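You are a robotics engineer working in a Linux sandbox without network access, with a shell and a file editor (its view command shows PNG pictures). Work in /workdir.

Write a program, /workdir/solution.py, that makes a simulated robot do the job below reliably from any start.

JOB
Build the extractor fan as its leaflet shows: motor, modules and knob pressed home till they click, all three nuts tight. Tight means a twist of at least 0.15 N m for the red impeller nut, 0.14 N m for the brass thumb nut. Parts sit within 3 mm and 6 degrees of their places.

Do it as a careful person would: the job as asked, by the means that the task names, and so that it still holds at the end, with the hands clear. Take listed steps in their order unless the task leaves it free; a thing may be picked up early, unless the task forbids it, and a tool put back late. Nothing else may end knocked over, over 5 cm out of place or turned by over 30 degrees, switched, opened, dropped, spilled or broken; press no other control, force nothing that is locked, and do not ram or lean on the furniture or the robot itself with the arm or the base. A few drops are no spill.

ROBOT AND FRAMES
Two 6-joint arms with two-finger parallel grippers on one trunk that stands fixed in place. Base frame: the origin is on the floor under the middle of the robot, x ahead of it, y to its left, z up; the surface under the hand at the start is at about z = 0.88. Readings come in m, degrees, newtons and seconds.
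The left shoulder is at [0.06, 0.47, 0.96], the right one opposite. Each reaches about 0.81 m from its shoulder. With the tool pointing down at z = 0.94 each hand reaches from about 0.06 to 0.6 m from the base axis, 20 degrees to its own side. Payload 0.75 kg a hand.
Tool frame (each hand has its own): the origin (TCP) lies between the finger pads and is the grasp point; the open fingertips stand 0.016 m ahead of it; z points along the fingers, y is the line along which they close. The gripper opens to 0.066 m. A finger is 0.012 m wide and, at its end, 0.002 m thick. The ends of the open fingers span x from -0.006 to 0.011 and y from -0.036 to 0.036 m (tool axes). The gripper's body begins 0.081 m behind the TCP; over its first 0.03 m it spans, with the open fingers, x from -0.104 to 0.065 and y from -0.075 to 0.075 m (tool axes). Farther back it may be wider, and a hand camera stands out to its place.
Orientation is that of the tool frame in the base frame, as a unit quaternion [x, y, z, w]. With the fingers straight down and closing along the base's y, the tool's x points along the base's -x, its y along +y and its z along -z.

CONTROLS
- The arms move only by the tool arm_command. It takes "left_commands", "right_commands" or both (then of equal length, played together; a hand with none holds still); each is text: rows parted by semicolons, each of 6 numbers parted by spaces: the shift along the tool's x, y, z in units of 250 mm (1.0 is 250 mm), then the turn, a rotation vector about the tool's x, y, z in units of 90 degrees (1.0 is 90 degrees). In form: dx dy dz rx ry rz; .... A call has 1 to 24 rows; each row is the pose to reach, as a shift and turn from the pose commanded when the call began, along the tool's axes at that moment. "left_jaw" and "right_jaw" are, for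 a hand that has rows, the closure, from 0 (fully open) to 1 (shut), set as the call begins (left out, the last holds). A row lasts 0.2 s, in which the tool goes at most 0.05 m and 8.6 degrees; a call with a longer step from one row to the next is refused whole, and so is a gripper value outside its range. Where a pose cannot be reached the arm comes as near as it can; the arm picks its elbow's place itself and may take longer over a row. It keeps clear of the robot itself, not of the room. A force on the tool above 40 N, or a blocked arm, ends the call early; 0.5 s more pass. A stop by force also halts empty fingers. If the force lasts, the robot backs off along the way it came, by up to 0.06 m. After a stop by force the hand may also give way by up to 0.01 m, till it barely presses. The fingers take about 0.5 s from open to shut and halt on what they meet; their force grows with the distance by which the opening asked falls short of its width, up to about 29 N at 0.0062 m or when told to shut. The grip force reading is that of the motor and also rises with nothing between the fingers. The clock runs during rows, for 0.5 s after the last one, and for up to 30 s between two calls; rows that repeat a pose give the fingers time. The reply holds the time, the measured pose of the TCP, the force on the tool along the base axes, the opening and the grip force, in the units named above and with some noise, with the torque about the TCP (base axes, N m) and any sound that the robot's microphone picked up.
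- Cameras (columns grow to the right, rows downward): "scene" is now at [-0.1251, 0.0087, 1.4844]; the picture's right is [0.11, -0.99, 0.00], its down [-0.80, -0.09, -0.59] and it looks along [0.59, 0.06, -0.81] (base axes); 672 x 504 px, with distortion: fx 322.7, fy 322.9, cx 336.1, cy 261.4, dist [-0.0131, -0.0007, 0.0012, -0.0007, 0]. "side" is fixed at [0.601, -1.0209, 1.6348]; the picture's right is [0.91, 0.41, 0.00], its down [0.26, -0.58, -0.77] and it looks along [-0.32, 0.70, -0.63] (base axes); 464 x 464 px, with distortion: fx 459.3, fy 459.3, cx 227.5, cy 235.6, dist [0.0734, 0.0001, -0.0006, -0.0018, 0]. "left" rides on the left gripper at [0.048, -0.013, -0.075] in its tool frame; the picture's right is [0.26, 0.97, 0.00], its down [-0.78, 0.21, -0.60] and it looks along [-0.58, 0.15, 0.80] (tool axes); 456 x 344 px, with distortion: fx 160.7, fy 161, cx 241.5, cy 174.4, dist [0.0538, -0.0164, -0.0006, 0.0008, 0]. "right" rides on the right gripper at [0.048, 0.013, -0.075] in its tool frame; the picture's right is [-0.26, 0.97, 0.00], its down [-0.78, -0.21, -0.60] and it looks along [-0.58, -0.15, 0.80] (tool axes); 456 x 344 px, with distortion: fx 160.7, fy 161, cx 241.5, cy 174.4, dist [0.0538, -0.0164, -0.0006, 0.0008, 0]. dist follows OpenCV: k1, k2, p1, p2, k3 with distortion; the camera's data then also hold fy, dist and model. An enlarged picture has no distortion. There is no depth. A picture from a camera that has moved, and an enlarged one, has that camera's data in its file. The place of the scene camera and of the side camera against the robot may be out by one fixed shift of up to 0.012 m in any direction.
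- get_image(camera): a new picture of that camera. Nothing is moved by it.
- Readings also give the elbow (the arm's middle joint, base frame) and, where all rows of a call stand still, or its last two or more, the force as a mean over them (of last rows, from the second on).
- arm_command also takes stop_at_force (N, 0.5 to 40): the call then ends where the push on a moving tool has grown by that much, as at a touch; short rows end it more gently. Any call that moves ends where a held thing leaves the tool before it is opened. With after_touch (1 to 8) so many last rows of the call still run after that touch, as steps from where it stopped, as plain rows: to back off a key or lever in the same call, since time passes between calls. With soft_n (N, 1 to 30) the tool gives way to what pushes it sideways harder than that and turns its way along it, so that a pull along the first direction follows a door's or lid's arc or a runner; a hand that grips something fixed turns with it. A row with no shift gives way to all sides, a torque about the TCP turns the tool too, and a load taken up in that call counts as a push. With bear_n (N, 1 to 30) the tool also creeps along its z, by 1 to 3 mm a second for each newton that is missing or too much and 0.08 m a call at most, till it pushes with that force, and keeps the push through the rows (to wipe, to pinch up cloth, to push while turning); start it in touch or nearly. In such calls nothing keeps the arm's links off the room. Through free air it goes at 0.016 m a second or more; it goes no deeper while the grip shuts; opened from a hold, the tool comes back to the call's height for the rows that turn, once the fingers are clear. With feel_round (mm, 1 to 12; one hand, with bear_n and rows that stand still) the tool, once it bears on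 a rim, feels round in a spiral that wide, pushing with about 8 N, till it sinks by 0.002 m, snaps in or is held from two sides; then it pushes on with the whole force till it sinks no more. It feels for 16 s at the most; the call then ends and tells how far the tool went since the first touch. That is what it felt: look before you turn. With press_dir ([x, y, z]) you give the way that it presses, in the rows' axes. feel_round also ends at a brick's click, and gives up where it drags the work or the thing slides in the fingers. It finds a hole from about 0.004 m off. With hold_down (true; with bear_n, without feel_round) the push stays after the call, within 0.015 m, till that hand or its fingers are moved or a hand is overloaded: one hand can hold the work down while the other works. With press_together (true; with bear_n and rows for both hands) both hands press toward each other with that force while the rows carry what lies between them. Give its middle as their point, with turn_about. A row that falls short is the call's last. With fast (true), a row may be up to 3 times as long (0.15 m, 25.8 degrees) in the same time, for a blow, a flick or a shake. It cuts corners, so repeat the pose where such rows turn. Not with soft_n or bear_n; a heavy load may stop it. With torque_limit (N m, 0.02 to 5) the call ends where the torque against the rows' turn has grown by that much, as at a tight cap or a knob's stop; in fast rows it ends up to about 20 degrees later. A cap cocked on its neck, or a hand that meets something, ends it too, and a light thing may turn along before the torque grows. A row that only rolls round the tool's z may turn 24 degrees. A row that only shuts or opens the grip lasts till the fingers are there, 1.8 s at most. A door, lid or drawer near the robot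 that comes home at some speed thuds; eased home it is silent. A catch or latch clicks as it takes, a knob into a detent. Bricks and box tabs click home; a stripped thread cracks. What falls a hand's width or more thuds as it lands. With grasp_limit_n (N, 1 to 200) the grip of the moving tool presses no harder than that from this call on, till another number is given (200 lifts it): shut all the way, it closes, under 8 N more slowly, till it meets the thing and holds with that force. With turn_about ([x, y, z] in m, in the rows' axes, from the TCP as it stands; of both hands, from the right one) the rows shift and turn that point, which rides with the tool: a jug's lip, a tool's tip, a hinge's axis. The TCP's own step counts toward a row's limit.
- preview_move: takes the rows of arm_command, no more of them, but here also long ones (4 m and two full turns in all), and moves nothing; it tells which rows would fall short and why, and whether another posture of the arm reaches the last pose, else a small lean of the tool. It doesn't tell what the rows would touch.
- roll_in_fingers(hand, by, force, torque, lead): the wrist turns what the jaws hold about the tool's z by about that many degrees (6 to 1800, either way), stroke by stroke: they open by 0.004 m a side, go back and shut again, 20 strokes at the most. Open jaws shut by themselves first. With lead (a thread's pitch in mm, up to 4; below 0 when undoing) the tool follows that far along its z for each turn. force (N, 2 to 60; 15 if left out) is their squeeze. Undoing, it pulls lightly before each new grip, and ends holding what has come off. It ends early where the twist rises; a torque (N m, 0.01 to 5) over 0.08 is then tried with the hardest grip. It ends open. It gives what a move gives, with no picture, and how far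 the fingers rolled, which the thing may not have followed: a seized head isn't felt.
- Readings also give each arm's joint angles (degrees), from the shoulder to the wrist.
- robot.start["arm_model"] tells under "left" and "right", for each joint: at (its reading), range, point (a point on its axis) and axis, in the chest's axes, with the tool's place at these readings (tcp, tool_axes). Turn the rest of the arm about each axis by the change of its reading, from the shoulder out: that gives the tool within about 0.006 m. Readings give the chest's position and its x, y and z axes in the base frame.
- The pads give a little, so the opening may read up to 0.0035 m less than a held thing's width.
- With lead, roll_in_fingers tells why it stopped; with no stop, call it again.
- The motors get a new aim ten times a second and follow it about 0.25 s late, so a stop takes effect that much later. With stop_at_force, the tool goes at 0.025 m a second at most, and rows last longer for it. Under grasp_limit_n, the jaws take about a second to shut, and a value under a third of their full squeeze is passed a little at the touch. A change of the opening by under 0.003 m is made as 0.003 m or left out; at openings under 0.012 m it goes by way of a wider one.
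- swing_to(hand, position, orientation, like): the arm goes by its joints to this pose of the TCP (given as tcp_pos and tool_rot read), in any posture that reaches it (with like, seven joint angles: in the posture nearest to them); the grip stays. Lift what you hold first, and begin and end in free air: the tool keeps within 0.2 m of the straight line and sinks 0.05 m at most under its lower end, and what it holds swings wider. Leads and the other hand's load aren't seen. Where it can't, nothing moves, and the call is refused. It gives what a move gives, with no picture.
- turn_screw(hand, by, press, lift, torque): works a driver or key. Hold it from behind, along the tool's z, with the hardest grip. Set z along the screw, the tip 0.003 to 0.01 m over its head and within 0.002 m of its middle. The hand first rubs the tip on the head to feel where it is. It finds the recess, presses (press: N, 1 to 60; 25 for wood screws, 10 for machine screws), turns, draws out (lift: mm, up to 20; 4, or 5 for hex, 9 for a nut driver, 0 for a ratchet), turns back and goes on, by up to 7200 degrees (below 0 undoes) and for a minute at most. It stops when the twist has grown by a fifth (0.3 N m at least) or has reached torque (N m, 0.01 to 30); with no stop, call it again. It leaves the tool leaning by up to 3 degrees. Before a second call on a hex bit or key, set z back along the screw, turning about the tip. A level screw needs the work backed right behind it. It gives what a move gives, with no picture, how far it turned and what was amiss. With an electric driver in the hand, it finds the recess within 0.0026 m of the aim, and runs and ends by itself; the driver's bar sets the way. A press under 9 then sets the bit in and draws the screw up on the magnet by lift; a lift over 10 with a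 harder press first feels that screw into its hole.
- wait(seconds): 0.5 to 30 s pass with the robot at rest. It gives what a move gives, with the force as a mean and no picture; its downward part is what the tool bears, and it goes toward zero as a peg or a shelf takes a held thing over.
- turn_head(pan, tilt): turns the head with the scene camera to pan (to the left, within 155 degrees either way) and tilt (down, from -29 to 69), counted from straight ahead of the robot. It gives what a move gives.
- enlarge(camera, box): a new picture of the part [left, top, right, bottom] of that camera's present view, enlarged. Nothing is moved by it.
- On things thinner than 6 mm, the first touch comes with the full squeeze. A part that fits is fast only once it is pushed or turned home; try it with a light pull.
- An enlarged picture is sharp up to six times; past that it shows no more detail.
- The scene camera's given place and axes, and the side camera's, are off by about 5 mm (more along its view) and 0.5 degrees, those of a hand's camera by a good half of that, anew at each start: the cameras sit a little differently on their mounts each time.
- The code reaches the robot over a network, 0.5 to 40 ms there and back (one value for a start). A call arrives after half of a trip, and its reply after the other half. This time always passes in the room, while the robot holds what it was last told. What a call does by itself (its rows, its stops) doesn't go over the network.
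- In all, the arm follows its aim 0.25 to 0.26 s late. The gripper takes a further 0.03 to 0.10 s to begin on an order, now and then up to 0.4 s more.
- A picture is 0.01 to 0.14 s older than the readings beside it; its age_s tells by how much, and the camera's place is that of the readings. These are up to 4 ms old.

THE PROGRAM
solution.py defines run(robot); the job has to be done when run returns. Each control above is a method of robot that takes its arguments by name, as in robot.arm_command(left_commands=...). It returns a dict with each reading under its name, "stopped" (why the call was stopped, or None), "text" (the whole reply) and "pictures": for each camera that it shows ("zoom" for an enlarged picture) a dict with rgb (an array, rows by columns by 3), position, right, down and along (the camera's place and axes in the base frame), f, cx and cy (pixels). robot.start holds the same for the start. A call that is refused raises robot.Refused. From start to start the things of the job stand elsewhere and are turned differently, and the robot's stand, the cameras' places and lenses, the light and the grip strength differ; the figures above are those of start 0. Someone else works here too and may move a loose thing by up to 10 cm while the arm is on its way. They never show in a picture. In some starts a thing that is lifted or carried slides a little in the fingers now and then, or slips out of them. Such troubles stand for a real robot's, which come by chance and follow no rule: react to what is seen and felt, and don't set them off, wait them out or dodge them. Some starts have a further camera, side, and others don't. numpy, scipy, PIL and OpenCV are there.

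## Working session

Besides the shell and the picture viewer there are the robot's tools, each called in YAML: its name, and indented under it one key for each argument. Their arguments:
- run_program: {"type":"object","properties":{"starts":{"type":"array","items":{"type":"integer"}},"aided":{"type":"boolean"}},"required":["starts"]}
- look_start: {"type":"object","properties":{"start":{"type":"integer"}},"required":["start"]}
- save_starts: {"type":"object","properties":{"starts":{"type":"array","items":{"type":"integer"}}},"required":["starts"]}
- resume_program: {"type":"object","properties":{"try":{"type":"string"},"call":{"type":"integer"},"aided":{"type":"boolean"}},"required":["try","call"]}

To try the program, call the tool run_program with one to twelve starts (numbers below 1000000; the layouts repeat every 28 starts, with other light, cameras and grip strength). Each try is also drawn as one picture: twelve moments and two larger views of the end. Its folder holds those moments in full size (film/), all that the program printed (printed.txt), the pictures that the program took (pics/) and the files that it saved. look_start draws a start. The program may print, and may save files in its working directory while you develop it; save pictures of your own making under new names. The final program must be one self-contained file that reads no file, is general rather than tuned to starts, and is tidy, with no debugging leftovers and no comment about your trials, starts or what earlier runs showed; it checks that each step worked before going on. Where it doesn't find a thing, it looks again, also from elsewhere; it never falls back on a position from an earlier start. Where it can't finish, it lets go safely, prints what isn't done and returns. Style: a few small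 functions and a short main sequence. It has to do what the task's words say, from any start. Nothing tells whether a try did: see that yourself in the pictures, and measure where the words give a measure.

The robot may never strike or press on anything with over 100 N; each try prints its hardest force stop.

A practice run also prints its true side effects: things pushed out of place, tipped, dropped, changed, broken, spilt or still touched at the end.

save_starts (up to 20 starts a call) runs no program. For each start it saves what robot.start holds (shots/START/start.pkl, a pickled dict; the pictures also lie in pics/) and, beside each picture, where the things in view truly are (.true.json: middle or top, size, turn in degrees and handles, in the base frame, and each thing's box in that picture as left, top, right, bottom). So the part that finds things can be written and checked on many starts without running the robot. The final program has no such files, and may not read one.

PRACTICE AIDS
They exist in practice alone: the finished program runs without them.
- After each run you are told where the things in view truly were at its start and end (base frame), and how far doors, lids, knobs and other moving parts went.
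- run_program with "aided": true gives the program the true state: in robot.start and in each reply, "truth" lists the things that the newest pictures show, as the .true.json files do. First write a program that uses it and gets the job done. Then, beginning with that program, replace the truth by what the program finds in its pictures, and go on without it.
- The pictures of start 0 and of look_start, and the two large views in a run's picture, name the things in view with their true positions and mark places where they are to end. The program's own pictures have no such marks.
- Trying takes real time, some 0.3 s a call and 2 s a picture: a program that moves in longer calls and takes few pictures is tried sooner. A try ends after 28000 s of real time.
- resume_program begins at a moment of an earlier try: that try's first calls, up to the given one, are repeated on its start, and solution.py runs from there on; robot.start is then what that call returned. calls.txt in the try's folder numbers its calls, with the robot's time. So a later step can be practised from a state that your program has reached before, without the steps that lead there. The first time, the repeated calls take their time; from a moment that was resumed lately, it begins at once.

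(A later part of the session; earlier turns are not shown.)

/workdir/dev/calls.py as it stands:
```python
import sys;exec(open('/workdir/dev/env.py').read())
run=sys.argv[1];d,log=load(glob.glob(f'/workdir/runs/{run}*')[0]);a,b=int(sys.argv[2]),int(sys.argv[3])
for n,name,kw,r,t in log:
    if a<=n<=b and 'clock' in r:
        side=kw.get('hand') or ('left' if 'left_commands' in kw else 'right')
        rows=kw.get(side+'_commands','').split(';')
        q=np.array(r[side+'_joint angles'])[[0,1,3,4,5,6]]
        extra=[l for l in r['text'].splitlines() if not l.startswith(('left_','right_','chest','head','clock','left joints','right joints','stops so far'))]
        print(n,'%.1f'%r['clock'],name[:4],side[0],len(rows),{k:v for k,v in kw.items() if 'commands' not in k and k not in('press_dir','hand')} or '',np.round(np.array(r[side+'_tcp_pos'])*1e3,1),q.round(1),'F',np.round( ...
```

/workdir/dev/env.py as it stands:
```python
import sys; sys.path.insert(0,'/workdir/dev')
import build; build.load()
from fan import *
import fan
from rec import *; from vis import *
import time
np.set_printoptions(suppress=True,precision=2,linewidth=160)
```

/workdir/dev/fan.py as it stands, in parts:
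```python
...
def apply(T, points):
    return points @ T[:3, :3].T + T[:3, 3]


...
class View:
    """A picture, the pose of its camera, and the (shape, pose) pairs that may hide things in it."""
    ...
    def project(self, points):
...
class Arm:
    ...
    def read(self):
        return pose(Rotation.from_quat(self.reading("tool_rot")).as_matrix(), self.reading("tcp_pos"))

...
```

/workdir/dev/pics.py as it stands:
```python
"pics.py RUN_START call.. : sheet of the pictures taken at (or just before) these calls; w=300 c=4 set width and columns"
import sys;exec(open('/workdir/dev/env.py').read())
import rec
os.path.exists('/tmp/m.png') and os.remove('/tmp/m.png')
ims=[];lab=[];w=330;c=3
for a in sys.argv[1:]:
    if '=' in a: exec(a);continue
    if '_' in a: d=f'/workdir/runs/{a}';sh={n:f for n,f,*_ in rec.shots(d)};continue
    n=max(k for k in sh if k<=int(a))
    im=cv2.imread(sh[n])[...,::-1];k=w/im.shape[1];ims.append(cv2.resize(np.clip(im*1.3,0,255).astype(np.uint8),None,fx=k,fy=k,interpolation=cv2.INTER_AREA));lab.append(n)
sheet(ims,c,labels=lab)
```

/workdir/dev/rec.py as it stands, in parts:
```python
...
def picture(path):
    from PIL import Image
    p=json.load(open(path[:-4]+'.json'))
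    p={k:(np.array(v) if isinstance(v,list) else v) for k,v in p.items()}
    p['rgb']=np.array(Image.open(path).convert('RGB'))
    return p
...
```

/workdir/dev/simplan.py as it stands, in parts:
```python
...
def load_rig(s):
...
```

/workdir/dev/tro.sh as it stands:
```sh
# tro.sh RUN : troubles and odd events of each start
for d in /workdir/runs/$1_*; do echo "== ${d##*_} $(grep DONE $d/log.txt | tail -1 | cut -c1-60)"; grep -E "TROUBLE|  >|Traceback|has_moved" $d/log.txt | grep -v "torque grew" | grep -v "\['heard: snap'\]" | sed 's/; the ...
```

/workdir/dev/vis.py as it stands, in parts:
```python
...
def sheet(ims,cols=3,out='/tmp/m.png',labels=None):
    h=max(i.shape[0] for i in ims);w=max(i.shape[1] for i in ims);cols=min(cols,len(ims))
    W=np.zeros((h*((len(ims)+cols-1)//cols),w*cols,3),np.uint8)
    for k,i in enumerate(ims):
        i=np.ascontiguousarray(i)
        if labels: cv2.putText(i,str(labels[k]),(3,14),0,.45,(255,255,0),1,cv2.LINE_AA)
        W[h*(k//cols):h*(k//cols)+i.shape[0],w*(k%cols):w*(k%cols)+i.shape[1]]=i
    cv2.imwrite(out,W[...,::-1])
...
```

run_program:
  starts: [21,22,23,24,25,26,27,44]

```text
start 21: the program ran to its end; ended at 1362 s after 971 calls; force stops 5, the hardest at 48 N; side effects: none; picture: runs/048_start21/film.png
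truly, at the start (base frame, m): fan housing middle [0.432, 0.02, 0.934], turned -90.0 degrees; grey duct ring middle [0.477, -0.155, 0.913], turned -90.0 degrees; black impeller middle [0.484, -0.284, 0.903], turned -90.0 degrees; fan cover middle [0.408, 0.289, 0.922], turned 92.0 degrees; fan motor middle [0.352, -0.106, 0.911], turned 139.0 degrees; red impeller nut middle [0.56, -0.177, 0.888], turned 148.0 degrees; blue timer module middle [0.487, 0.155, 0.931], turned -90.0 degrees; green humidity module middle [0.323, -0.046, 0.898], turned 43.0 degrees; yellow capacitor middle [0.53, 0.288, 0.899], turned 20.0 degrees; brass thumb nut middle [0.521, -0.357, 0.895], turned 12.0 degrees; brass thumb nut middle [0.365, -0.357, 0.895], turned 51.0 degrees; blue timer knob middle [0.454, -0.366, 0.896], turned -89.0 degrees; fan parts board middle [0.432, 0.01, 0.884], turned -90.0 degrees; tooth mug middle [0.594, 0.165, 0.928], turned 0.0 degrees; toothbrush middle [0.571, -0.035, 0.888], turned -92.0 degrees; dental retainer middle [0.589, -0.2, 0.885], turned 0.0 degrees
truly, at the end (base frame, m): fan housing middle [0.429, -0.155, 0.934], turned -91.0 degrees; grey duct ring middle [0.429, -0.128, 0.917], turned -30.0 degrees; black impeller middle [0.427, -0.127, 0.931], turned -8.0 degrees; fan cover middle [0.429, -0.155, 0.948], turned -91.0 degrees; fan motor middle [0.429, -0.128, 0.924], turned -118.0 degrees; red impeller nut middle [0.429, -0.128, 0.953], turned 87.0 degrees; blue timer module middle [0.426, -0.215, 0.935], turned -91.0 degrees; green humidity module middle [0.468, -0.202, 0.915], turned -91.0 degrees; yellow capacitor middle [0.385, -0.212, 0.914], turned 59.0 degrees; brass thumb nut middle [0.38, -0.079, 0.974], turned 119.0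 degrees; brass thumb nut middle [0.478, -0.23, 0.974], turned -141.0 degrees; blue timer knob middle [0.426, -0.215, 0.976], turned 1.0 degrees; fan leaflet middle [0.434, -0.605, 1.013], turned -90.0 degrees
truly, parts that move: ultraviolet steriliser start button slides from 0 (shut) to 3 (open) mm: -0 at the start, -0 to -0 on the way, -0 at the end; counter top left drawer slides from 0 (shut) to 391 (open) mm: 0 at the start, 0 to 0 on the way, 0 at the end; ultrasonic cleaner start button slides from 0 (shut) to 3 (open) mm: -0 at the start, -0 to -0 on the way, -0 at the end; sensor soap dispenser power button slides from 0 (shut) to 3 (open) mm: -0 at the start, -0 to -0 on the way, -0 at the end; electric toothbrush button slides from 0 (shut) to 3 (open) mm: -0 at the start, -0 to -0 on the way, -0 at the end; washing machine start button slides from 0 (shut) to 3 (open) mm: -0 at the start, -0 to -0 on the way, -0 at the end; ultrasonic cleaner lid turns from 0 (shut) to 98 (open) degrees: -0 at the start, -0 to -0 on the way, -0 at the end
The fan is built.

start 22: the program ran to its end; ended at 861 s after 657 calls; force stops 0; side effects: none; picture: runs/048_start22/film.png
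truly, at the start (base frame, m): fan housing middle [0.386, -0.122, 0.934], turned -11.0 degrees; grey duct ring middle [0.427, -0.305, 0.913], turned -90.0 degrees; black impeller middle [0.408, -0.454, 0.903], turned -58.0 degrees; fan cover middle [0.428, 0.202, 0.922], turned 92.0 degrees; fan motor middle [0.366, 0.014, 0.911], turned 124.0 degrees; red impeller nut middle [0.263, -0.483, 0.893], turned 15.0 degrees; blue timer module middle [0.437, 0.005, 0.931], turned -90.0 degrees; green humidity module middle [0.424, 0.083, 0.898], turned -6.0 degrees; yellow capacitor middle [0.521, -0.045, 0.89], turned 67.0 degrees; brass thumb nut middle [0.628, -0.339, 0.886], turned -159.0 degrees; blue timer knob middle [0.321, -0.388, 0.896], turned -133.0 degrees; fan parts board middle [0.382, -0.14, 0.884], turned -90.0 degrees; toothbrush middle [0.521, -0.185, 0.888], turned -92.0 degrees; tooth mug middle [0.544, 0.015, 0.928], turned 0.0 degrees; toothbrush middle [0.554, -0.175, 0.888], turned -88.0 degrees; dental retainer middle [0.539, -0.35, 0.885], turned 0.0 degrees
truly, at the end (base frame, m): fan housing middle [0.383, -0.195, 0.934], turned -13.0 degrees; grey duct ring middle [0.356, -0.19, 0.917], turned -41.0 degrees; black impeller middle [0.357, -0.189, 0.931], turned -33.0 degrees; fan cover middle [0.384, -0.195, 0.948], turned -13.0 degrees; fan motor middle [0.357, -0.189, 0.924], turned 24.0 degrees; red impeller nut middle [0.357, -0.189, 0.953], turned 56.0 degrees; blue timer module middle [0.441, -0.21, 0.936], turned 166.0 degrees; green humidity module middle [0.438, -0.167, 0.915], turned -13.0 degrees; yellow capacitor middle [0.43, -0.25, 0.914], turned 137.0 degrees; brass thumb nut middle [0.511, -0.308, 0.886], turned -139.0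 degrees; brass thumb nut middle [0.628, -0.339, 0.886], turned -159.0 degrees; blue timer knob middle [0.321, -0.388, 0.896], turned -133.0 degrees; fan parts board middle [0.382, -0.14, 0.884], turned -90.0 degrees
truly, parts that move: electric toothbrush button slides from 0 (shut) to 3 (open) mm: -0 at the start, -0 to -0 on the way, -0 at the end; ultraviolet steriliser start button slides from 0 (shut) to 3 (open) mm: -0 at the start, -0 to -0 on the way, -0 at the end; sensor soap dispenser power button slides from 0 (shut) to 3 (open) mm: -0 at the start, -0 to -0 on the way, -0 at the end; counter top left drawer slides from 0 (shut) to 391 (open) mm: 0 at the start, 0 to 0 on the way, 0 at the end; ultrasonic cleaner start button slides from 0 (shut) to 3 (open) mm: -0 at the start, -0 to -0 on the way, -0 at the end; washing machine start button slides from 0 (shut) to 3 (open) mm: -0 at the start, -0 to -0 on the way, -0 at the end; ultrasonic cleaner lid turns from 0 (shut) to 98 (open) degrees: -0 at the start, -0 to -0 on the way, -0 at the end
there is no way to bring the brass nut home
Not done: brass nut, brass nut, knob

start 23: the program ran to its end; ended at 1200 s after 911 calls; force stops 0; side effects: none; picture: runs/048_start23/film.png
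truly, at the start (base frame, m): fan housing middle [0.382, -0.13, 0.934], turned -90.0 degrees; grey duct ring middle [0.427, -0.305, 0.913], turned -90.0 degrees; black impeller middle [0.429, -0.458, 0.903], turned 113.0 degrees; fan cover middle [0.425, 0.187, 0.922], turned 150.0 degrees; fan motor middle [0.326, -0.279, 0.911], turned 140.0 degrees; red impeller nut middle [0.518, -0.336, 0.893], turned 91.0 degrees; blue timer module middle [0.437, 0.005, 0.931], turned -90.0 degrees; green humidity module middle [0.478, -0.185, 0.898], turned 6.0 degrees; yellow capacitor middle [0.281, 0.032, 0.899], turned 71.0 degrees; brass thumb nut middle [0.264, -0.169, 0.892], turned -117.0 degrees; brass thumb nut middle [0.346, -0.445, 0.895], turned 72.0 degrees; blue timer knob middle [0.263, -0.417, 0.887], turned 48.0 degrees; fan parts board middle [0.382, -0.14, 0.884], turned -90.0 degrees; toothbrush middle [0.521, -0.185, 0.888], turned -92.0 degrees; toothbrush middle [0.554, -0.175, 0.888], turned -88.0 degrees; dental retainer middle [0.539, -0.35, 0.885], turned 0.0 degrees
truly, at the end (base frame, m): fan housing middle [0.384, -0.125, 0.934], turned -90.0 degrees; grey duct ring middle [0.385, -0.098, 0.917], turned -28.0 degrees; black impeller middle [0.385, -0.099, 0.931], turned 92.0 degrees; fan cover middle [0.385, -0.124, 0.948], turned -90.0 degrees; fan motor middle [0.384, -0.098, 0.924], turned -131.0 degrees; red impeller nut middle [0.384, -0.098, 0.953], turned 60.0 degrees; blue timer module middle [0.382, -0.185, 0.935], turned 90.0 degrees; green humidity module middle [0.424, -0.172, 0.915], turned 90.0 degrees; yellow capacitor middle [0.34, -0.183, 0.914], turned 119.0 degrees; brass thumb nut middle [0.334, -0.05, 0.974], turned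 164.0 degrees; brass thumb nut middle [0.434, -0.2, 0.974], turned -22.0 degrees; blue timer knob middle [0.382, -0.185, 0.977], turned 166.0 degrees; fan parts board middle [0.382, -0.14, 0.884], turned -90.0 degrees
truly, parts that move: electric toothbrush button slides from 0 (shut) to 3 (open) mm: -0 at the start, -0 to -0 on the way, -0 at the end; ultraviolet steriliser start button slides from 0 (shut) to 3 (open) mm: -0 at the start, -0 to -0 on the way, -0 at the end; ultrasonic cleaner start button slides from 0 (shut) to 3 (open) mm: -0 at the start, -0 to -0 on the way, -0 at the end; washing machine start button slides from 0 (shut) to 3 (open) mm: -0 at the start, -0 to -0 on the way, -0 at the end; counter top left drawer slides from 0 (shut) to 391 (open) mm: 0 at the start, 0 to 0 on the way, 0 at the end; sensor soap dispenser power button slides from 0 (shut) to 3 (open) mm: -0 at the start, -0 to -0 on the way, -0 at the end
The fan is built.

start 24: the program ran to its end; ended at 1316 s after 977 calls; force stops 0; side effects: none; picture: runs/048_start24/film.png
truly, at the start (base frame, m): fan housing middle [0.482, 0.02, 0.934], turned -90.0 degrees; grey duct ring middle [0.504, -0.142, 0.913], turned -81.0 degrees; black impeller middle [0.534, -0.284, 0.903], turned -90.0 degrees; fan cover middle [0.51, 0.319, 0.922], turned 147.0 degrees; fan motor middle [0.405, -0.13, 0.911], turned 57.0 degrees; red impeller nut middle [0.583, 0.004, 0.897], turned -133.0 degrees; blue timer module middle [0.537, 0.155, 0.931], turned -90.0 degrees; green humidity module middle [0.381, 0.009, 0.898], turned 90.0 degrees; yellow capacitor middle [0.584, 0.129, 0.899], turned 59.0 degrees; brass thumb nut middle [0.376, -0.254,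 0.895], turned -23.0 degrees; brass thumb nut middle [0.378, -0.339, 0.895], turned 37.0 degrees; blue timer knob middle [0.515, -0.358, 0.896], turned 87.0 degrees; fan parts board middle [0.482, 0.01, 0.884], turned -90.0 degrees; toothbrush middle [0.621, -0.035, 0.888], turned -92.0 degrees; toothbrush middle [0.654, -0.025, 0.888], turned -88.0 degrees; dental retainer middle [0.639, -0.2, 0.885], turned 0.0 degrees
truly, at the end (base frame, m): fan housing middle [0.471, -0.127, 0.934], turned -52.0 degrees; grey duct ring middle [0.454, -0.106, 0.917], turned -59.0 degrees; black impeller middle [0.453, -0.106, 0.931], turned -18.0 degrees; fan cover middle [0.47, -0.127, 0.948], turned -52.0 degrees; fan motor middle [0.454, -0.106, 0.924], turned -167.0 degrees; red impeller nut middle [0.454, -0.106, 0.953], turned 131.0 degrees; blue timer module middle [0.506, -0.176, 0.935], turned -52.0 degrees; green humidity module middle [0.531, -0.14, 0.915], turned -52.0 degrees; yellow capacitor middle [0.473, -0.2, 0.914], turned -19.0 degrees; brass thumb nut middle [0.385, -0.099, 0.974], turned -46.0 degrees; brass thumb nut middle [0.556, -0.156, 0.974], turned 138.0 degrees; blue timer knob middle [0.506, -0.176, 0.976], turned -66.0 degrees; fan leaflet middle [0.483, -0.596, 1.013], turned -91.0 degrees
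truly, parts that move: ultraviolet steriliser start button slides from 0 (shut) to 3 (open) mm: -0 at the start, -0 to -0 on the way, -0 at the end; ultrasonic cleaner start button slides from 0 (shut) to 3 (open) mm: -0 at the start, -0 to -0 on the way, -0 at the end; counter top left drawer slides from 0 (shut) to 391 (open) mm: 0 at the start, 0 to 0 on the way, 0 at the end; electric toothbrush button slides from 0 (shut) to 3 (open) mm: -0 at the start, -0 to -0 on the way, -0 at the end; washing machine start button slides from 0 (shut) to 3 (open) mm: -0 at the start, -0 to -0 on the way, -0 at the end; ultrasonic cleaner lid turns from 0 (shut) to 98 (open) degrees: -0 at the start, -0 to -0 on the way, -0 at the end
The fan is built.

start 25: the program ran to its end; ended at 1202 s after 924 calls; force stops 0; side effects: none; picture: runs/048_start25/film.png
truly, at the start (base frame, m): fan housing middle [0.332, -0.08, 0.934], turned -90.0 degrees; grey duct ring middle [0.377, -0.255, 0.913], turned -90.0 degrees; black impeller middle [0.374, -0.386, 0.903], turned -11.0 degrees; fan cover middle [0.372, 0.28, 0.922], turned -104.0 degrees; fan motor middle [0.281, -0.241, 0.911], turned -10.0 degrees; red impeller nut middle [0.295, -0.399, 0.897], turned 138.0 degrees; blue timer module middle [0.387, 0.055, 0.931], turned -90.0 degrees; green humidity module middle [0.217, -0.201, 0.897], turned 92.0 degrees; yellow capacitor middle [0.425, -0.15, 0.899], turned -66.0 degrees; brass thumb nut middle [0.543, -0.291, 0.886], turned -154.0 degrees; brass thumb nut middle [0.307, -0.464, 0.895], turned 149.0 degrees; blue timer knob middle [0.228, -0.497, 0.89], turned -162.0 degrees; fan parts board middle [0.332, -0.09, 0.884], turned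 -90.0 degrees; toothbrush middle [0.471, -0.135, 0.888], turned -92.0 degrees; tooth mug middle [0.494, 0.065, 0.928], turned 0.0 degrees; toothbrush middle [0.504, -0.125, 0.888], turned -88.0 degrees
truly, at the end (base frame, m): fan housing middle [0.317, -0.118, 0.934], turned -91.0 degrees; grey duct ring middle [0.318, -0.09, 0.917], turned -31.0 degrees; black impeller middle [0.317, -0.09, 0.931], turned -3.0 degrees; fan cover middle [0.317, -0.118, 0.948], turned -91.0 degrees; fan motor middle [0.318, -0.09, 0.924], turned -63.0 degrees; red impeller nut middle [0.318, -0.09, 0.953], turned 159.0 degrees; blue timer module middle [0.314, -0.178, 0.936], turned 88.0 degrees; green humidity module middle [0.356, -0.165, 0.915], turned 89.0 degrees; yellow capacitor middle [0.273, -0.175, 0.914], turned -31.0 degrees; brass thumb nut middle [0.269, -0.041, 0.974], turned -27.0 degrees; brass thumb nut middle [0.366, -0.194, 0.974], turned -163.0 degrees; blue timer knob middle [0.228, -0.497, 0.89], turned -162.0 degrees; fan leaflet middle [0.334, -0.705, 1.013], turned -90.0 degrees; spectacles middle [0.479, -0.445, 0.901], turned -90.0 degrees; face cloth middle [0.454, 0.468, 0.853], its own corners [[0.365, 0.355, 0.853], [0.561, 0.377, 0.854], [0.54, 0.574, 0.853], [0.344, 0.552, 0.853]], 100% lying open; dental retainer middle [0.489, -0.3, 0.885], turned 0.0 degrees
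truly, parts that move: washing machine start button slides from 0 (shut) to 3 (open) mm: -0 at the start, -0 to -0 on the way, -0 at the end; sensor soap dispenser power button slides from 0 (shut) to 3 (open) mm: -0 at the start, -0 to -0 on the way, -0 at the end; ultraviolet steriliser start button slides from 0 (shut) to 3 (open) mm: -0 at the start, -0 to -0 on the way, -0 at the end; ultrasonic cleaner start button slides from 0 (shut) to 3 (open) mm: -0 at the start, -0 to -0 on the way, -0 at the end
the knob is not where it was
Not done: knob

start 26: the program ran to its end; ended at 1480 s after 1106 calls; force stops 0; side effects: none; picture: runs/048_start26/film.png
truly, at the start (base frame, m): fan housing middle [0.498, 0.001, 0.934], turned -1.0 degrees; grey duct ring middle [0.521, -0.159, 0.913], turned -90.0 degrees; black impeller middle [0.505, -0.315, 0.903], turned 116.0 degrees; fan cover middle [0.462, 0.307, 0.922], turned -144.0 degrees; fan motor middle [0.414, -0.129, 0.92], turned -90.0 degrees; red impeller nut middle [0.369, 0.097, 0.897], turned 177.0 degrees; blue timer module middle [0.532, 0.151, 0.931], turned -90.0 degrees; green humidity module middle [0.465, 0.115, 0.898], turned -66.0 degrees; yellow capacitor middle [0.391, 0.178, 0.899], turned 153.0 degrees; brass thumb nut middle [0.369, -0.136, 0.895], turned -90.0 degrees; brass thumb nut middle [0.38, -0.346, 0.895], turned -85.0 degrees; blue timer knob middle [0.375, -0.207, 0.896], turned 121.0 degrees; fan parts board middle [0.476, 0.006, 0.884], turned -90.0 degrees; tooth mug middle [0.644, 0.165, 0.928], turned 0.0 degrees; toothbrush middle [0.621, -0.035, 0.888], turned -92.0 degrees; toothbrush middle [0.654, -0.025, 0.888], turned -88.0 degrees
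truly, at the end (base frame, m): fan housing middle [0.413, -0.13, 0.934], turned 68.0 degrees; grey duct ring middle [0.403, -0.155, 0.917], turned 55.0 degrees; black impeller middle [0.403, -0.154, 0.931], turned -108.0 degrees; fan cover middle [0.413, -0.13, 0.948], turned 69.0 degrees; fan motor middle [0.403, -0.155, 0.924], turned -45.0 degrees; red impeller nut middle [0.403, -0.155, 0.953], turned 81.0 degrees; blue timer module middle [0.437, -0.076, 0.936], turned -112.0 degrees; green humidity module middle [0.394, -0.071, 0.915], turned 68.0 degrees; yellow capacitor middle [0.475, -0.092, 0.914], turned 112.0 degrees; brass thumb nut middle [0.432, -0.218, 0.974], turned 118.0 degrees; brass thumb nut middle [0.395, -0.042, 0.974], turned -87.0 degrees; blue timer knob middle [0.436, -0.076, 0.977], turned 115.0 degrees; fan leaflet middle [0.482, -0.601, 1.013], turned -91.0 degrees
truly, parts that move: ultraviolet steriliser start button slides from 0 (shut) to 3 (open) mm: -0 at the start, -0 to -0 on the way, -0 at the end; ultrasonic cleaner start button slides from 0 (shut) to 3 (open) mm: -0 at the start, -0 to -0 on the way, -0 at the end; counter top left drawer slides from 0 (shut) to 391 (open) mm: 0 at the start, 0 to 0 on the way, 0 at the end; sensor soap dispenser power button slides from 0 (shut) to 3 (open) mm: -0 at the start, -0 to -0 on the way, -0 at the end; washing machine start button slides from 0 (shut) to 3 (open) mm: -0 at the start, -0 to -0 on the way, -0 at the end; ultrasonic cleaner lid turns from 0 (shut) to 98 (open) degrees: -0 at the start, -0 to -0 on the way, -0 at the end
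The fan is built.

start 27: the program ran to its end; ended at 1260 s after 913 calls; force stops 0; side effects: none; picture: runs/048_start27/film.png
truly, at the start (base frame, m): fan housing middle [0.432, -0.08, 0.934], turned -90.0 degrees; grey duct ring middle [0.477, -0.255, 0.913], turned -90.0 degrees; black impeller middle [0.467, -0.371, 0.903], turned -2.0 degrees; fan cover middle [0.493, 0.229, 0.922], turned -34.0 degrees; fan motor middle [0.331, -0.219, 0.911], turned -89.0 degrees; red impeller nut middle [0.578, -0.261, 0.888], turned 98.0 degrees; blue timer module middle [0.487, 0.055, 0.931], turned -90.0 degrees; green humidity module middle [0.317, 0.175, 0.897], turned -101.0 degrees; yellow capacitor middle [0.342, -0.042, 0.899], turned 90.0 degrees; brass thumb nut middle [0.556, -0.306, 0.891], turned 114.0 degrees; brass thumb nut middle [0.343, -0.411, 0.895], turned 131.0 degrees; blue timer knob middle [0.307, -0.502, 0.887], turned -175.0 degrees; fan parts board middle [0.432, -0.09, 0.884], turned -90.0 degrees; tooth mug middle [0.594, 0.065, 0.928], turned 0.0 degrees; toothbrush middle [0.571, -0.135, 0.888], turned -92.0 degrees; toothbrush middle [0.604, -0.125, 0.888], turned -88.0 degrees
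truly, at the end (base frame, m): fan housing middle [0.429, -0.168, 0.934], turned -93.0 degrees; grey duct ring middle [0.43, -0.142, 0.917], turned -17.0 degrees; black impeller middle [0.429, -0.141, 0.931], turned -20.0 degrees; fan cover middle [0.429, -0.168, 0.948], turned -94.0 degrees; fan motor middle [0.431, -0.141, 0.924], turned 132.0 degrees; red impeller nut middle [0.431, -0.141, 0.953], turned -153.0 degrees; blue timer module middle [0.423, -0.228, 0.935], turned -93.0 degrees; green humidity module middle [0.466, -0.218, 0.915], turned -93.0 degrees; yellow capacitor middle [0.383, -0.224, 0.914], turned 93.0 degrees; brass thumb nut middle [0.383, -0.09, 0.974], turned 59.0 degrees; brass thumb nut middle [0.474, -0.246, 0.974], turned 129.0 degrees; blue timer knob middle [0.422, -0.228, 0.977], turned -14.0 degrees
truly, parts that move: electric toothbrush button slides from 0 (shut) to 3 (open) mm: -0 at the start, -0 to -0 on the way, -0 at the end; ultraviolet steriliser start button slides from 0 (shut) to 3 (open) mm: -0 at the start, -0 to -0 on the way, -0 at the end; ultrasonic cleaner start button slides from 0 (shut) to 3 (open) mm: -0 at the start, -0 to -0 on the way, -0 at the end; counter top left drawer slides from 0 (shut) to 391 (open) mm: 0 at the start, 0 to 0 on the way, 0 at the end; sensor soap dispenser power button slides from 0 (shut) to 3 (open) mm: -0 at the start, -0 to -0 on the way, -0 at the end
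The fan is built.

start 44: the program ran to its end; ended at 1462 s after 1145 calls; force stops 0; side effects: none; picture: runs/048_start44/film.png
truly, at the start (base frame, m): fan housing middle [0.482, 0.07, 0.934], turned -90.0 degrees; grey duct ring middle [0.527, -0.105, 0.913], turned -90.0 degrees; black impeller middle [0.534, -0.234, 0.903], turned -90.0 degrees; fan cover middle [0.451, 0.388, 0.922], turned -59.0 degrees; fan motor middle [0.381, -0.075, 0.911], turned 152.0 degrees; red impeller nut middle [0.365, -0.145, 0.893], turned -104.0 degrees; blue timer module middle [0.537, 0.205, 0.931], turned -90.0 degrees; green humidity module middle [0.361, 0.202, 0.894], turned 6.0 degrees; yellow capacitor middle [0.448, 0.184, 0.899], turned 128.0 degrees; brass thumb nut middle [0.429, -0.289, 0.895], turned -111.0 degrees; brass thumb nut middle [0.375, -0.282, 0.895], turned 70.0 degrees; blue timer knob middle [0.446, -0.13, 0.896], turned 12.0 degrees; fan parts board middle [0.482, 0.06, 0.884], turned -90.0 degrees; tooth mug middle [0.644, 0.215, 0.928], turned 0.0 degrees; toothbrush middle [0.621, 0.015, 0.888], turned -92.0 degrees; dental retainer middle [0.639, -0.15, 0.885], turned 0.0 degrees
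truly, at the end (base frame, m): fan housing middle [0.466, 0.091, 0.934], turned -119.0 degrees; grey duct ring middle [0.479, 0.115, 0.917], turned -73.0 degrees; black impeller middle [0.479, 0.115, 0.931], turned -61.0 degrees; fan cover middle [0.466, 0.091, 0.948], turned -119.0 degrees; fan motor middle [0.48, 0.115, 0.924], turned 15.0 degrees; red impeller nut middle [0.48, 0.115, 0.953], turned 29.0 degrees; blue timer module middle [0.435, 0.039, 0.936], turned -118.0 degrees; green humidity module middle [0.479, 0.031, 0.915], turned 62.0 degrees; yellow capacitor middle [0.401, 0.061, 0.914], turned 166.0 degrees; brass thumb nut middle [0.459, 0.181, 0.974], turned -21.0 degrees; brass thumb nut middle [0.474, 0.001, 0.974], turned -18.0 degrees; blue timer knob middle [0.435, 0.038, 0.977], turned -40.0 degrees; fan leaflet middle [0.473, -0.602, 1.013], turned -88.0 degrees
truly, parts that move: counter top left drawer slides from 0 (shut) to 391 (open) mm: 0 at the start, 0 to 0 on the way, 0 at the end; ultraviolet steriliser start button slides from 0 (shut) to 3 (open) mm: -0 at the start, -0 to -0 on the way, -0 at the end; ultrasonic cleaner start button slides from 0 (shut) to 3 (open) mm: -0 at the start, -0 to -0 on the way, -0 at the end; sensor soap dispenser power button slides from 0 (shut) to 3 (open) mm: -0 at the start, -0 to -0 on the way, -0 at the end; electric toothbrush button slides from 0 (shut) to 3 (open) mm: -0 at the start, -0 to -0 on the way, -0 at the end; washing machine start button slides from 0 (shut) to 3 (open) mm: -0 at the start, -0 to -0 on the way, -0 at the end
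The fan is built.
```

```bash
cd /workdir; for s in 21 22 23 24 25 26 27; do cp $(ls runs/048_start$s/ck_*.pkl | head -1) data/cks/ready$s.pkl; done; cp -r src data/src_048; bash dev/tro.sh 048 | cut -c1-260 | head -90
```

```text
== start21 #970 1358 build_on DONE knob real 2719 cpu 163
#300   > ['heard: pop']
#463   > ['stopped in row 10 (left hand): the force on the tool passed its limit at 43 N (the readings are from after the']
#464   > ['stopped in row 6 (left hand): the force on the tool passed its limit at 48 N (the readings are from after the ']
#465   > ['stopped in row 14 (left hand): the force on the tool passed its limit at 40 N (the readings are from after the']
#466   > ['stopped in row 6 (left hand): the force on the tool passed its limit at 40 N (the readings are from after the ']
#467   > ['stopped in row 14 (left hand): the force on the tool passed its limit at 40 N (the readings are from after the']
#468 625 TROUBLE take_hold the fingers missed the capacitor 0.67
== start22 #624 814 build_on DONE cover real 1519 cpu 147
#286   > ['heard: pop']
#630 823 TROUBLE mount there is no way to bring the brass nut home 0.31
#638 833 TROUBLE mount there is no way to bring the brass nut home 0.27
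#646 844 TROUBLE mount there is no way to bring the brass nut home 0.29
#654 854 TROUBLE mount there is no way to bring the brass nut home 0.30
== start23 #910 1197 build_on DONE knob real 2307 cpu 163
#75 64 TROUBLE look_at the duct ring is not where it was 0.09
#80 69 has_moved duct ring
#145   > ['stopped in row 5 (right hand): the held thing left the tool
#145 129 TROUBLE travel the right arm was stopped on its way 0.72
#207   > ['stopped in row 4 (right hand): the held thing left the tool
== start24 #976 1311 build_on DONE knob real 2905 cpu 170
== start25 #884 1146 build_on DONE brass nut real 2302 cpu 156
#232   > ['heard: pop']
#414 499 TROUBLE look_at the capacitor lies the other way round 0.54
#891 1159 TROUBLE look_at the knob is not where it was 0.28
#898 1167 TROUBLE inspect the knob is not to be seen 0.28
#910 1182 TROUBLE look_at the knob is not where it was 0.33
#921 1197 TROUBLE look_at the knob is not where it was 0.35
== start26 #1105 1477 build_on DONE knob real 3391 cpu 159
#75 63 TROUBLE look_at the duct ring is not where it was 0.14
#80 70 has_moved duct ring
#325   > ['heard: pop']
#919   > ['stopped in row 4 (right hand): the held thing left the tool
#958 1293 TROUBLE look_at_housing the housing is not where it was 0.15
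#996   > ['stopped in row 4 (right hand): the held thing left the tool
#1031 1388 TROUBLE look_at_housing the housing is not where it was 0.29
== start27 #912 1256 build_on DONE knob real 2396 cpu 168
#273   > ['heard: pop']
#446 584 TROUBLE look_at the capacitor is not where it was 0.23
#451 591 has_moved capacitor
== start44 #1144 1458 build_on DONE knob real 2969 cpu 157
#278 332 TROUBLE inspect the impeller is not to be seen 0.17
#435   > ['heard: pop']
#573 701 TROUBLE look_at_housing the housing is not where it was 0.19
#1111 1420 TROUBLE look_at the knob is not where it was 0.15
#1116 1426 has_moved knob
```

```bash
cd /workdir && grep -v settle runs/048_start25/log.txt | tail -42 | cut -c1-170; python3 dev/pics.py w=340 c=3 048_start25 888 891 898 905 907 910
```

```text
#843 1086 regrip h 1.5 sc 0.73 gap 20.5 clicks 4 
   housing right 0.68 n=533 [-0.2 -0.2 -0.2] mm [ 0.1  0.1 -0.5] deg
#852 1104 regrip h 0.7 sc 0.69 gap 20.5 clicks 4 
#855   > ['stopped in row 10 (right hand): the torque grew by the amount asked; the commanded pose is now the measured on']
   housing right 0.69 n=510 [-0.4  0.1  0.1] mm [0.  0.1 0.3] deg
#868 1127 regrip h -0.4 sc 0.68 gap 20.9 clicks 4 
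#878 1140 tighten True [0.   0.25 0.31 0.11 0.18 0.16 0.04 0.23]
   housing right 0.75 n=380 [ 0.9 -3.4 -0.2] mm [-0.  -0.  -1.4] deg
#884 1146 build_on DONE brass nut real 2302 cpu 156
   housing None 0.61 n=1236 [-0.3  0.5 -0.6] mm [ 0.  0. -0.] deg
#888 1152 look_from_above right at [ 222 -481  901] q [ 32. -42. 143. -19.  81.   9.]
   rec knob 0.36
#889 1152 inspect knob [ 222 -487  904] up [ 0.51 -0.16 -0.84] v1.0 m0 [0.2  0.36]
#889 1152 plan knob: right lean -146 h 6 q [ 13. -27. 146. -16.  68.  13.] stop [ 347.8 -315.   898. ]
#889 1152 plan knob: right lean -146 h 6 q [ 13. -27. 146. -16.  68.  13.] stop [ 347.8 -315.   898. ]
#891 1159 TROUBLE look_at the knob is not where it was 0.28
PRINT the knob is not where it was; trying again
   housing None 0.61 n=1241 [-0.1  0.  -0.5] mm [ 0.  0. -0.] deg
#897 1167 look_from_above right at [ 223 -487  903] q [ 29. -42. 142. -19.  81.   9.]
   rec knob 0.32
#898 1167 TROUBLE inspect the knob is not to be seen 0.28
PRINT the knob is not to be seen; trying again
   housing None 0.61 n=1243 [-0.1  0.1 -0.5] mm [0. 0. 0.] deg
   rec knob 0.48
#906 1172 locate True knob [ 223 -482  902] up [ 0.41 -0.04 -0.91] v0.8
#907 1175 look_from_above right at [ 224 -482  900] q [ 31. -41. 142. -20.  81.   9.]
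   rec knob 0.34
#908 1175 inspect knob [ 222 -487  905] up [ 0.46 -0.2  -0.87] v0.9 m0 [0.32 0.34]
#908 1175 plan knob: right lean -146 h 6 q [ 20. -22. 144. -21.  72.  13.] stop [ 284.8 -315.3  898. ]
#908 1175 plan knob: right lean -146 h 6 q [ 20. -22. 144. -21.  72.  13.] stop [ 284.8 -315.3  898. ]
#910 1182 TROUBLE look_at the knob is not where it was 0.33
PRINT the knob is not where it was; trying again
   housing None 0.61 n=1244 [-0.1  0.2 -0.5] mm [ 0.  0. -0.] deg
#916 1190 look_from_above right at [ 223 -487  904] q [ 30. -41. 142. -19.  81.  10.]
   rec knob 0.34
#917 1190 inspect knob [ 222 -487  905] up [ 0.49 -0.1  -0.86] v1.0 m0 [0.28 0.34]
#917 1190 plan knob: right lean -146 h 6 q [ 13. -27. 146. -16.  69.   5.] stop [ 284.8 -315.3  898. ]
#917 1190 plan knob: right lean -146 h 6 q [ 13. -27. 146. -16.  69.   5.] stop [ 284.8 -315.3  898. ]
#919 1196 look_at r knob 0.41 c0.20 n=81 at [ 226.5 -486.7  904.9] up [ 0.52 -0.17 -0.83]
#921 1197 TROUBLE look_at the knob is not where it was 0.35
PRINT the knob is not where it was
PRINT Not done: knob
```

View /tmp/m.png

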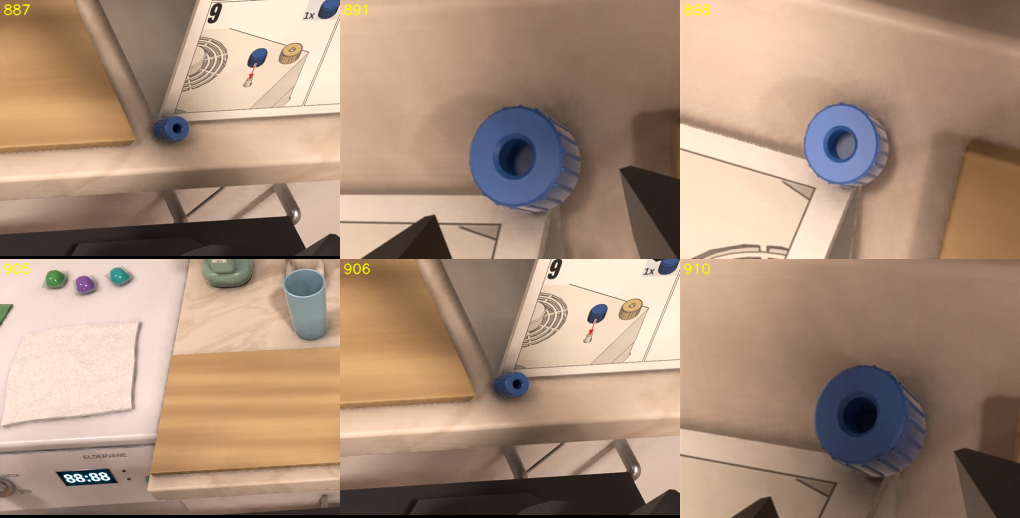

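```bash
cd /workdir && sed -n '/^#455/,/^#500/p' runs/048_start21/log.txt | cut -c1-170 | head -30; grep -n "^#4[4-9][0-9]" runs/048_start21/log.txt | cut -c1-170 | head -40; python3 dev/calls.py 048_start21 460 468 | cut -c1-220
```

```text
242:#440 574 insert clicks 2
243:#440 574 build_on DONE humidity module real 1132 cpu 71
245:#449 583 look_from_above left at [530 289 898] q [-10.  22.  77. -20.  76.  74.]
247:#450 583 inspect capacitor [531 289 901] up [-0.01 -1.    0.01] v0.5 m0 [0.49 0.6 ]
248:#450 583 plan capacitor: left lean 90 h 21 q [-21.  32.  71.  -1.  77. -20.] stop [410.8 105.6 899. ]
249:#450 583 plan capacitor: left lean 90 h 21 q [-21.  32.  71.  -1.  77. -20.] stop [410.8 105.6 899. ]
250:#452 594 look_at l capacitor 0.69 c0.53 n=147 at [530.7 290.1 900.7] up [-0.02 -1.    0.02]
252:#460 605 look_at l capacitor 0.67 c0.58 n=147 at [530.9 290.1 900.5] up [-0.02 -1.    0.02]
253:#463   > ['stopped in row 10 (left hand): the force on the tool passed its limit at 43 N (the readings are from after the']
254:#464   > ['stopped in row 6 (left hand): the force on the tool passed its limit at 48 N (the readings are from after the ']
255:#465   > ['stopped in row 14 (left hand): the force on the tool passed its limit at 40 N (the readings are from after the']
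256:#466   > ['stopped in row 6 (left hand): the force on the tool passed its limit at 40 N (the readings are from after the ']
257:#467   > ['stopped in row 14 (left hand): the force on the tool passed its limit at 40 N (the readings are from after the']
259:#468 625 TROUBLE take_hold the fingers missed the capacitor 0.67
262:#479 636 look_from_above left at [530 289 900] q [-10.  22.  77. -20.  76.  75.]
264:#480 636 inspect capacitor [531 289 901] up [-0.01 -1.    0.01] v1.0 m0 [0.56 0.58]
265:#480 636 plan capacitor: left lean 90 h 21 q [-21.  32.  71.  -1.  77. -20.] stop [410.8 105.6 899. ]
266:#480 636 plan capacitor: left lean 90 h 21 q [-21.  32.  71.  -1.  77. -20.] stop [410.8 105.6 899. ]
267:#482 647 look_at l capacitor 0.67 c0.59 n=146 at [530.6 289.8 900.7] up [-0.02 -1.    0.02]
269:#484 649 look_at l capacitor 0.68 c0.65 n=136 at [530.6 290.1 900.8] up [-0.01 -1.    0.01]
271:#488 655 take_hold gap 40.8
272:#491 657 look_in_hand 0.75 n=66 gap 40.8 [-0.1 -1.   0.1] mm [-0.2  0.1  0. ] deg
273:#493 660 look_in_hand 0.77 n=64 gap 40.8 [-0.  -1.2  0.3] mm [-0.2 -0.   0. ] deg
274:#499 666 look_at l capacitor 0.71 c0.60 n=146 at [392.2  94.3 899.3] up [-0.87 -0.5   0.01]
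275:#499 666 plan capacitor: left lean -40 h 33 q [-69.  37.  79.  50.  79.  65.] stop [351.7 -31.2 889. ]
461 607.9 arm_ l 9  [535.3 285.1 945.9] [21.  28.8 70.6  0.6 75.6 23.5] F [-10.  -3.  36.] M [ 0.39 -3.98  0.1 ] g58.0 
462 609.3 arm_ l 4  [533.5 285.8 945.4] [21.  28.7 70.8  0.6 76.  23.5] F [-5. -6. 38.] M [ 0.53 -6.1   0.03] g58.0 
463 611.8 arm_ l 10  [536.9 285.  945.2] [21.1 28.6 71.1  0.4 74.6 23.6] F [ 2. -1.  2.] M [-0.09 -0.34  0.03] g58.0 ['stopped in row 10 (left hand): the force on the tool passed its limit at 43 N (the readings are from 
464 614.0 arm_ l 6  [530.2 285.4 946.1] [21.2 28.5 71.2  0.5 76.3 23.6] F [ 4. -2.  3.] M [0.09 0.15 0.01] g58.0 ['stopped in row 6 (left hand): the force on the tool passed its limit at 48 N (the readings are from after
465 617.4 arm_ l 14  [528.8 285.  946.5] [21.3 28.4 71.2  0.7 76.7 23.7] F [ 6. -3.  4.] M [ 0.13  0.14 -0.01] g58.0 ['stopped in row 14 (left hand): the force on the tool passed its limit at 40 N (the readings are from 
466 619.5 arm_ l 6  [525.8 284.9 947.6] [21.3 28.4 70.9  1.  77.8 23.7] F [ 7. -3.  3.] M [ 0.14  0.21 -0.03] g58.0 ['stopped in row 6 (left hand): the force on the tool passed its limit at 40 N (the readings are from af
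467 622.8 arm_ l 15  [526.4 284.6 945.8] [21.4 28.1 71.8  0.8 76.5 23.6] F [ 5. -2.  2.] M [-0.02 -0.26  0.  ] g58.0 ['stopped in row 14 (left hand): the force on the tool passed its limit at 40 N (the readings are from 
468 624.7 arm_ l 5 {'grasp_limit_n': 200, 'left_jaw': 1.0} [526.3 284.5 945.8] [21.4 28.1 71.8  0.9 76.5 23.6] F [ 8. -2.  2.] M [ 0.   -0.35 -0.02] g0.0 
```

```bash
cd /workdir && grep  "^#2[5-9][0-9] \|^#3[0-2][0-9] " runs/048_start44/log.txt | grep -v "look_in_hand\|place_seen" | cut -c1-150 | head -40; echo; grep  "^#5[5-8][0-9] " runs/048_start44/log.txt | cut -c1-150 | head -20; python3 dev/pics.py w=340 c=3 048_start44 278 285 288 573 048_start26 958 1031
```

```text
#250 286 height_above [ 0.8 -0.  37.6]
#267 306 dip_in [3.1 2.6]
#269 312 height_above [-2.3 -0.  31.1]
#270 314 height_above [-1.5 -1.  26.2]
#270 314 enter 
#275 324 insert clicks 1
#277 332 look_from_above left at [438  80 926] q [-35.  29.  54. -19.  90. -80.]
#278 332 TROUBLE inspect the impeller is not to be seen 0.17
#298 338 locate False impeller none
#299 348 look_from_above left at [488  82 901] q [ -31.   39.   40.  -19.   94. -111.]
#301 348 locate False impeller none
#302 351 look_from_above left at [557 407 901] q [ -7.  31.  51.  -1.  99. -90.]
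#303 351 locate False impeller none
#304 354 look_from_above left at [535 -25 901] q [-36.  38.  50. -23.  66. -75.]
#307 354 locate False impeller none
#309 361 look_from_above right at [ 402 -142  901] q [44.  5. 91.  0. 68. 30.]
#315 361 locate False impeller none
#317 370 look_from_above left at [397 100 901] q [-48.  11.  84.   0.  70.   0.]
#319 370 locate False impeller none
#321 376 look_from_above right at [ 531 -296  901] q [ 36.   1. 106. -31.  52. -29.]
#328 376 locate False impeller none

#551 671 look_in_hand 0.60 n=182 gap 27.4 [-1.1  7.1 -8.2] mm [-2.   2.4 -0.7] deg
#553 676 look_in_hand 0.59 n=179 gap 27.1 [-1.2  7.4 -8.2] mm [-2.   2.4 -0.7] deg
#559 682 look_at l humidity module 0.55 c0.57 n=217 at [400.1 218.3 913.3] up [ 0.   -0.01  1.  ]
#559 682 plan humidity module: left lean -34 h 33 q [-22.  10. 109. -39.  57.  92.] stop False
#561 688 look_at l humidity module 0.57 c0.51 n=275 at [402.1 221.7 910.7] up [-0. -0.  1.]
#563 690 look_at l humidity module 0.52 c0.32 n=277 at [401.9 223.4 911.2] up [-0.01 -0.01  1.  ]
#567 696 take_hold gap 16.8
#570 698 look_in_hand 0.58 n=193 gap 16.8 [ 2.8 -0.1  0.7] mm [-0.1 -1.   0. ] deg
#572 701 look_in_hand 0.56 n=192 gap 16.8 [2.8 0.  0.4] mm [ 0.  -0.6 -0. ] deg
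#573 701 TROUBLE look_at_housing the housing is not where it was 0.19
#575 705 look_in_hand 0.54 n=191 gap 16.8 [2.9 0.  0.4] mm [ 0.1 -0.6 -0. ] deg
#581 713 look_at l humidity module 0.52 c0.55 n=277 at [546.1  56.2 910.9] up [-0.01 -0.01  1.  ]
```

View /tmp/m.png

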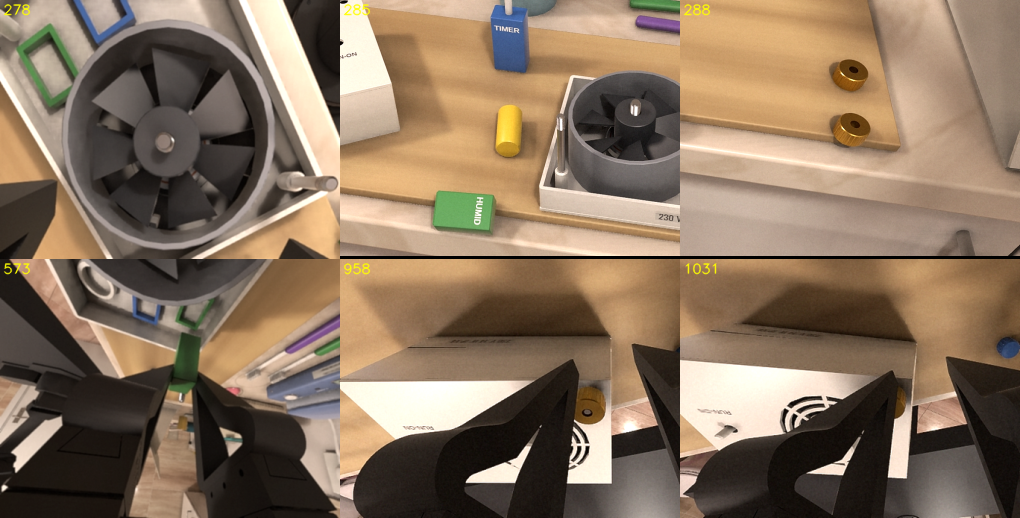

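```bash
cd /workdir && ls runs/048_start44/film | head -30; python3 - <<'E'
exec(open('/workdir/dev/simplan.py').read().split("out=[]")[0])
import rec,glob
ims=[]
def boxes(im,v,B,k=1):
    for x0,x1,y0,y1,top in TALL_CLUTTER:
        if y0<0.1 or x0<0.2: continue
        x1=min(x1,0.34)
        c=np.array([[x,y,z-BOARD] for z in(COUNTER,top) for x,y in((x0,y0),(x1,y0),(x1,y1),(x0,y1))])
        for i,j in[(0,1),(2,3),(3,0),(4,5),(6,7),(7,4),(0,4),(3,7)]:
            uv=(v.project(apply(B,np.linspace(c[i],c[j],12)))+.5)*k
            cv2.polylines(im,[uv.astype(np.int32)],False,(255,0,0),1,cv2.LINE_AA)
for s in (21,24,22):
    rig=load_rig(s)
    for f in (f'/workdir/runs/048_start{s}/pics/000_side.png',sorted(glob.glob(f'/workdir/runs/048_start{s}/pics/0[0-9][0-9]_scene.png'))[-1]):
        if not os.path.exists(f): continue
        v=View(rec.picture(f),rig.lenses['scene'].camera if 'scene' in f else None);k=4
        im=cv2.resize(v.src['rgb'],None,fx=k,fy=k,interpolation=cv2.INTER_CUBIC);boxes(im,v,rig.board,k)
        u=(v.project(apply(rig.board,np.array([0.25,0.27,0.1])))*k).astype(int);im=np.pad(im,((200,200),(200,200),(0,0)));ims.append(im[u[1]:u[1]+400,u[0]+20:u[0]+380])
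sheet(ims,3)
E
```

```text
00_0s.png
01_40s.png
02_83s.png
03_138s.png
04_224s.png
05_351s.png
06_487s.png
07_671s.png
08_834s.png
09_1035s.png
10_1210s.png
11_1462s.png
```

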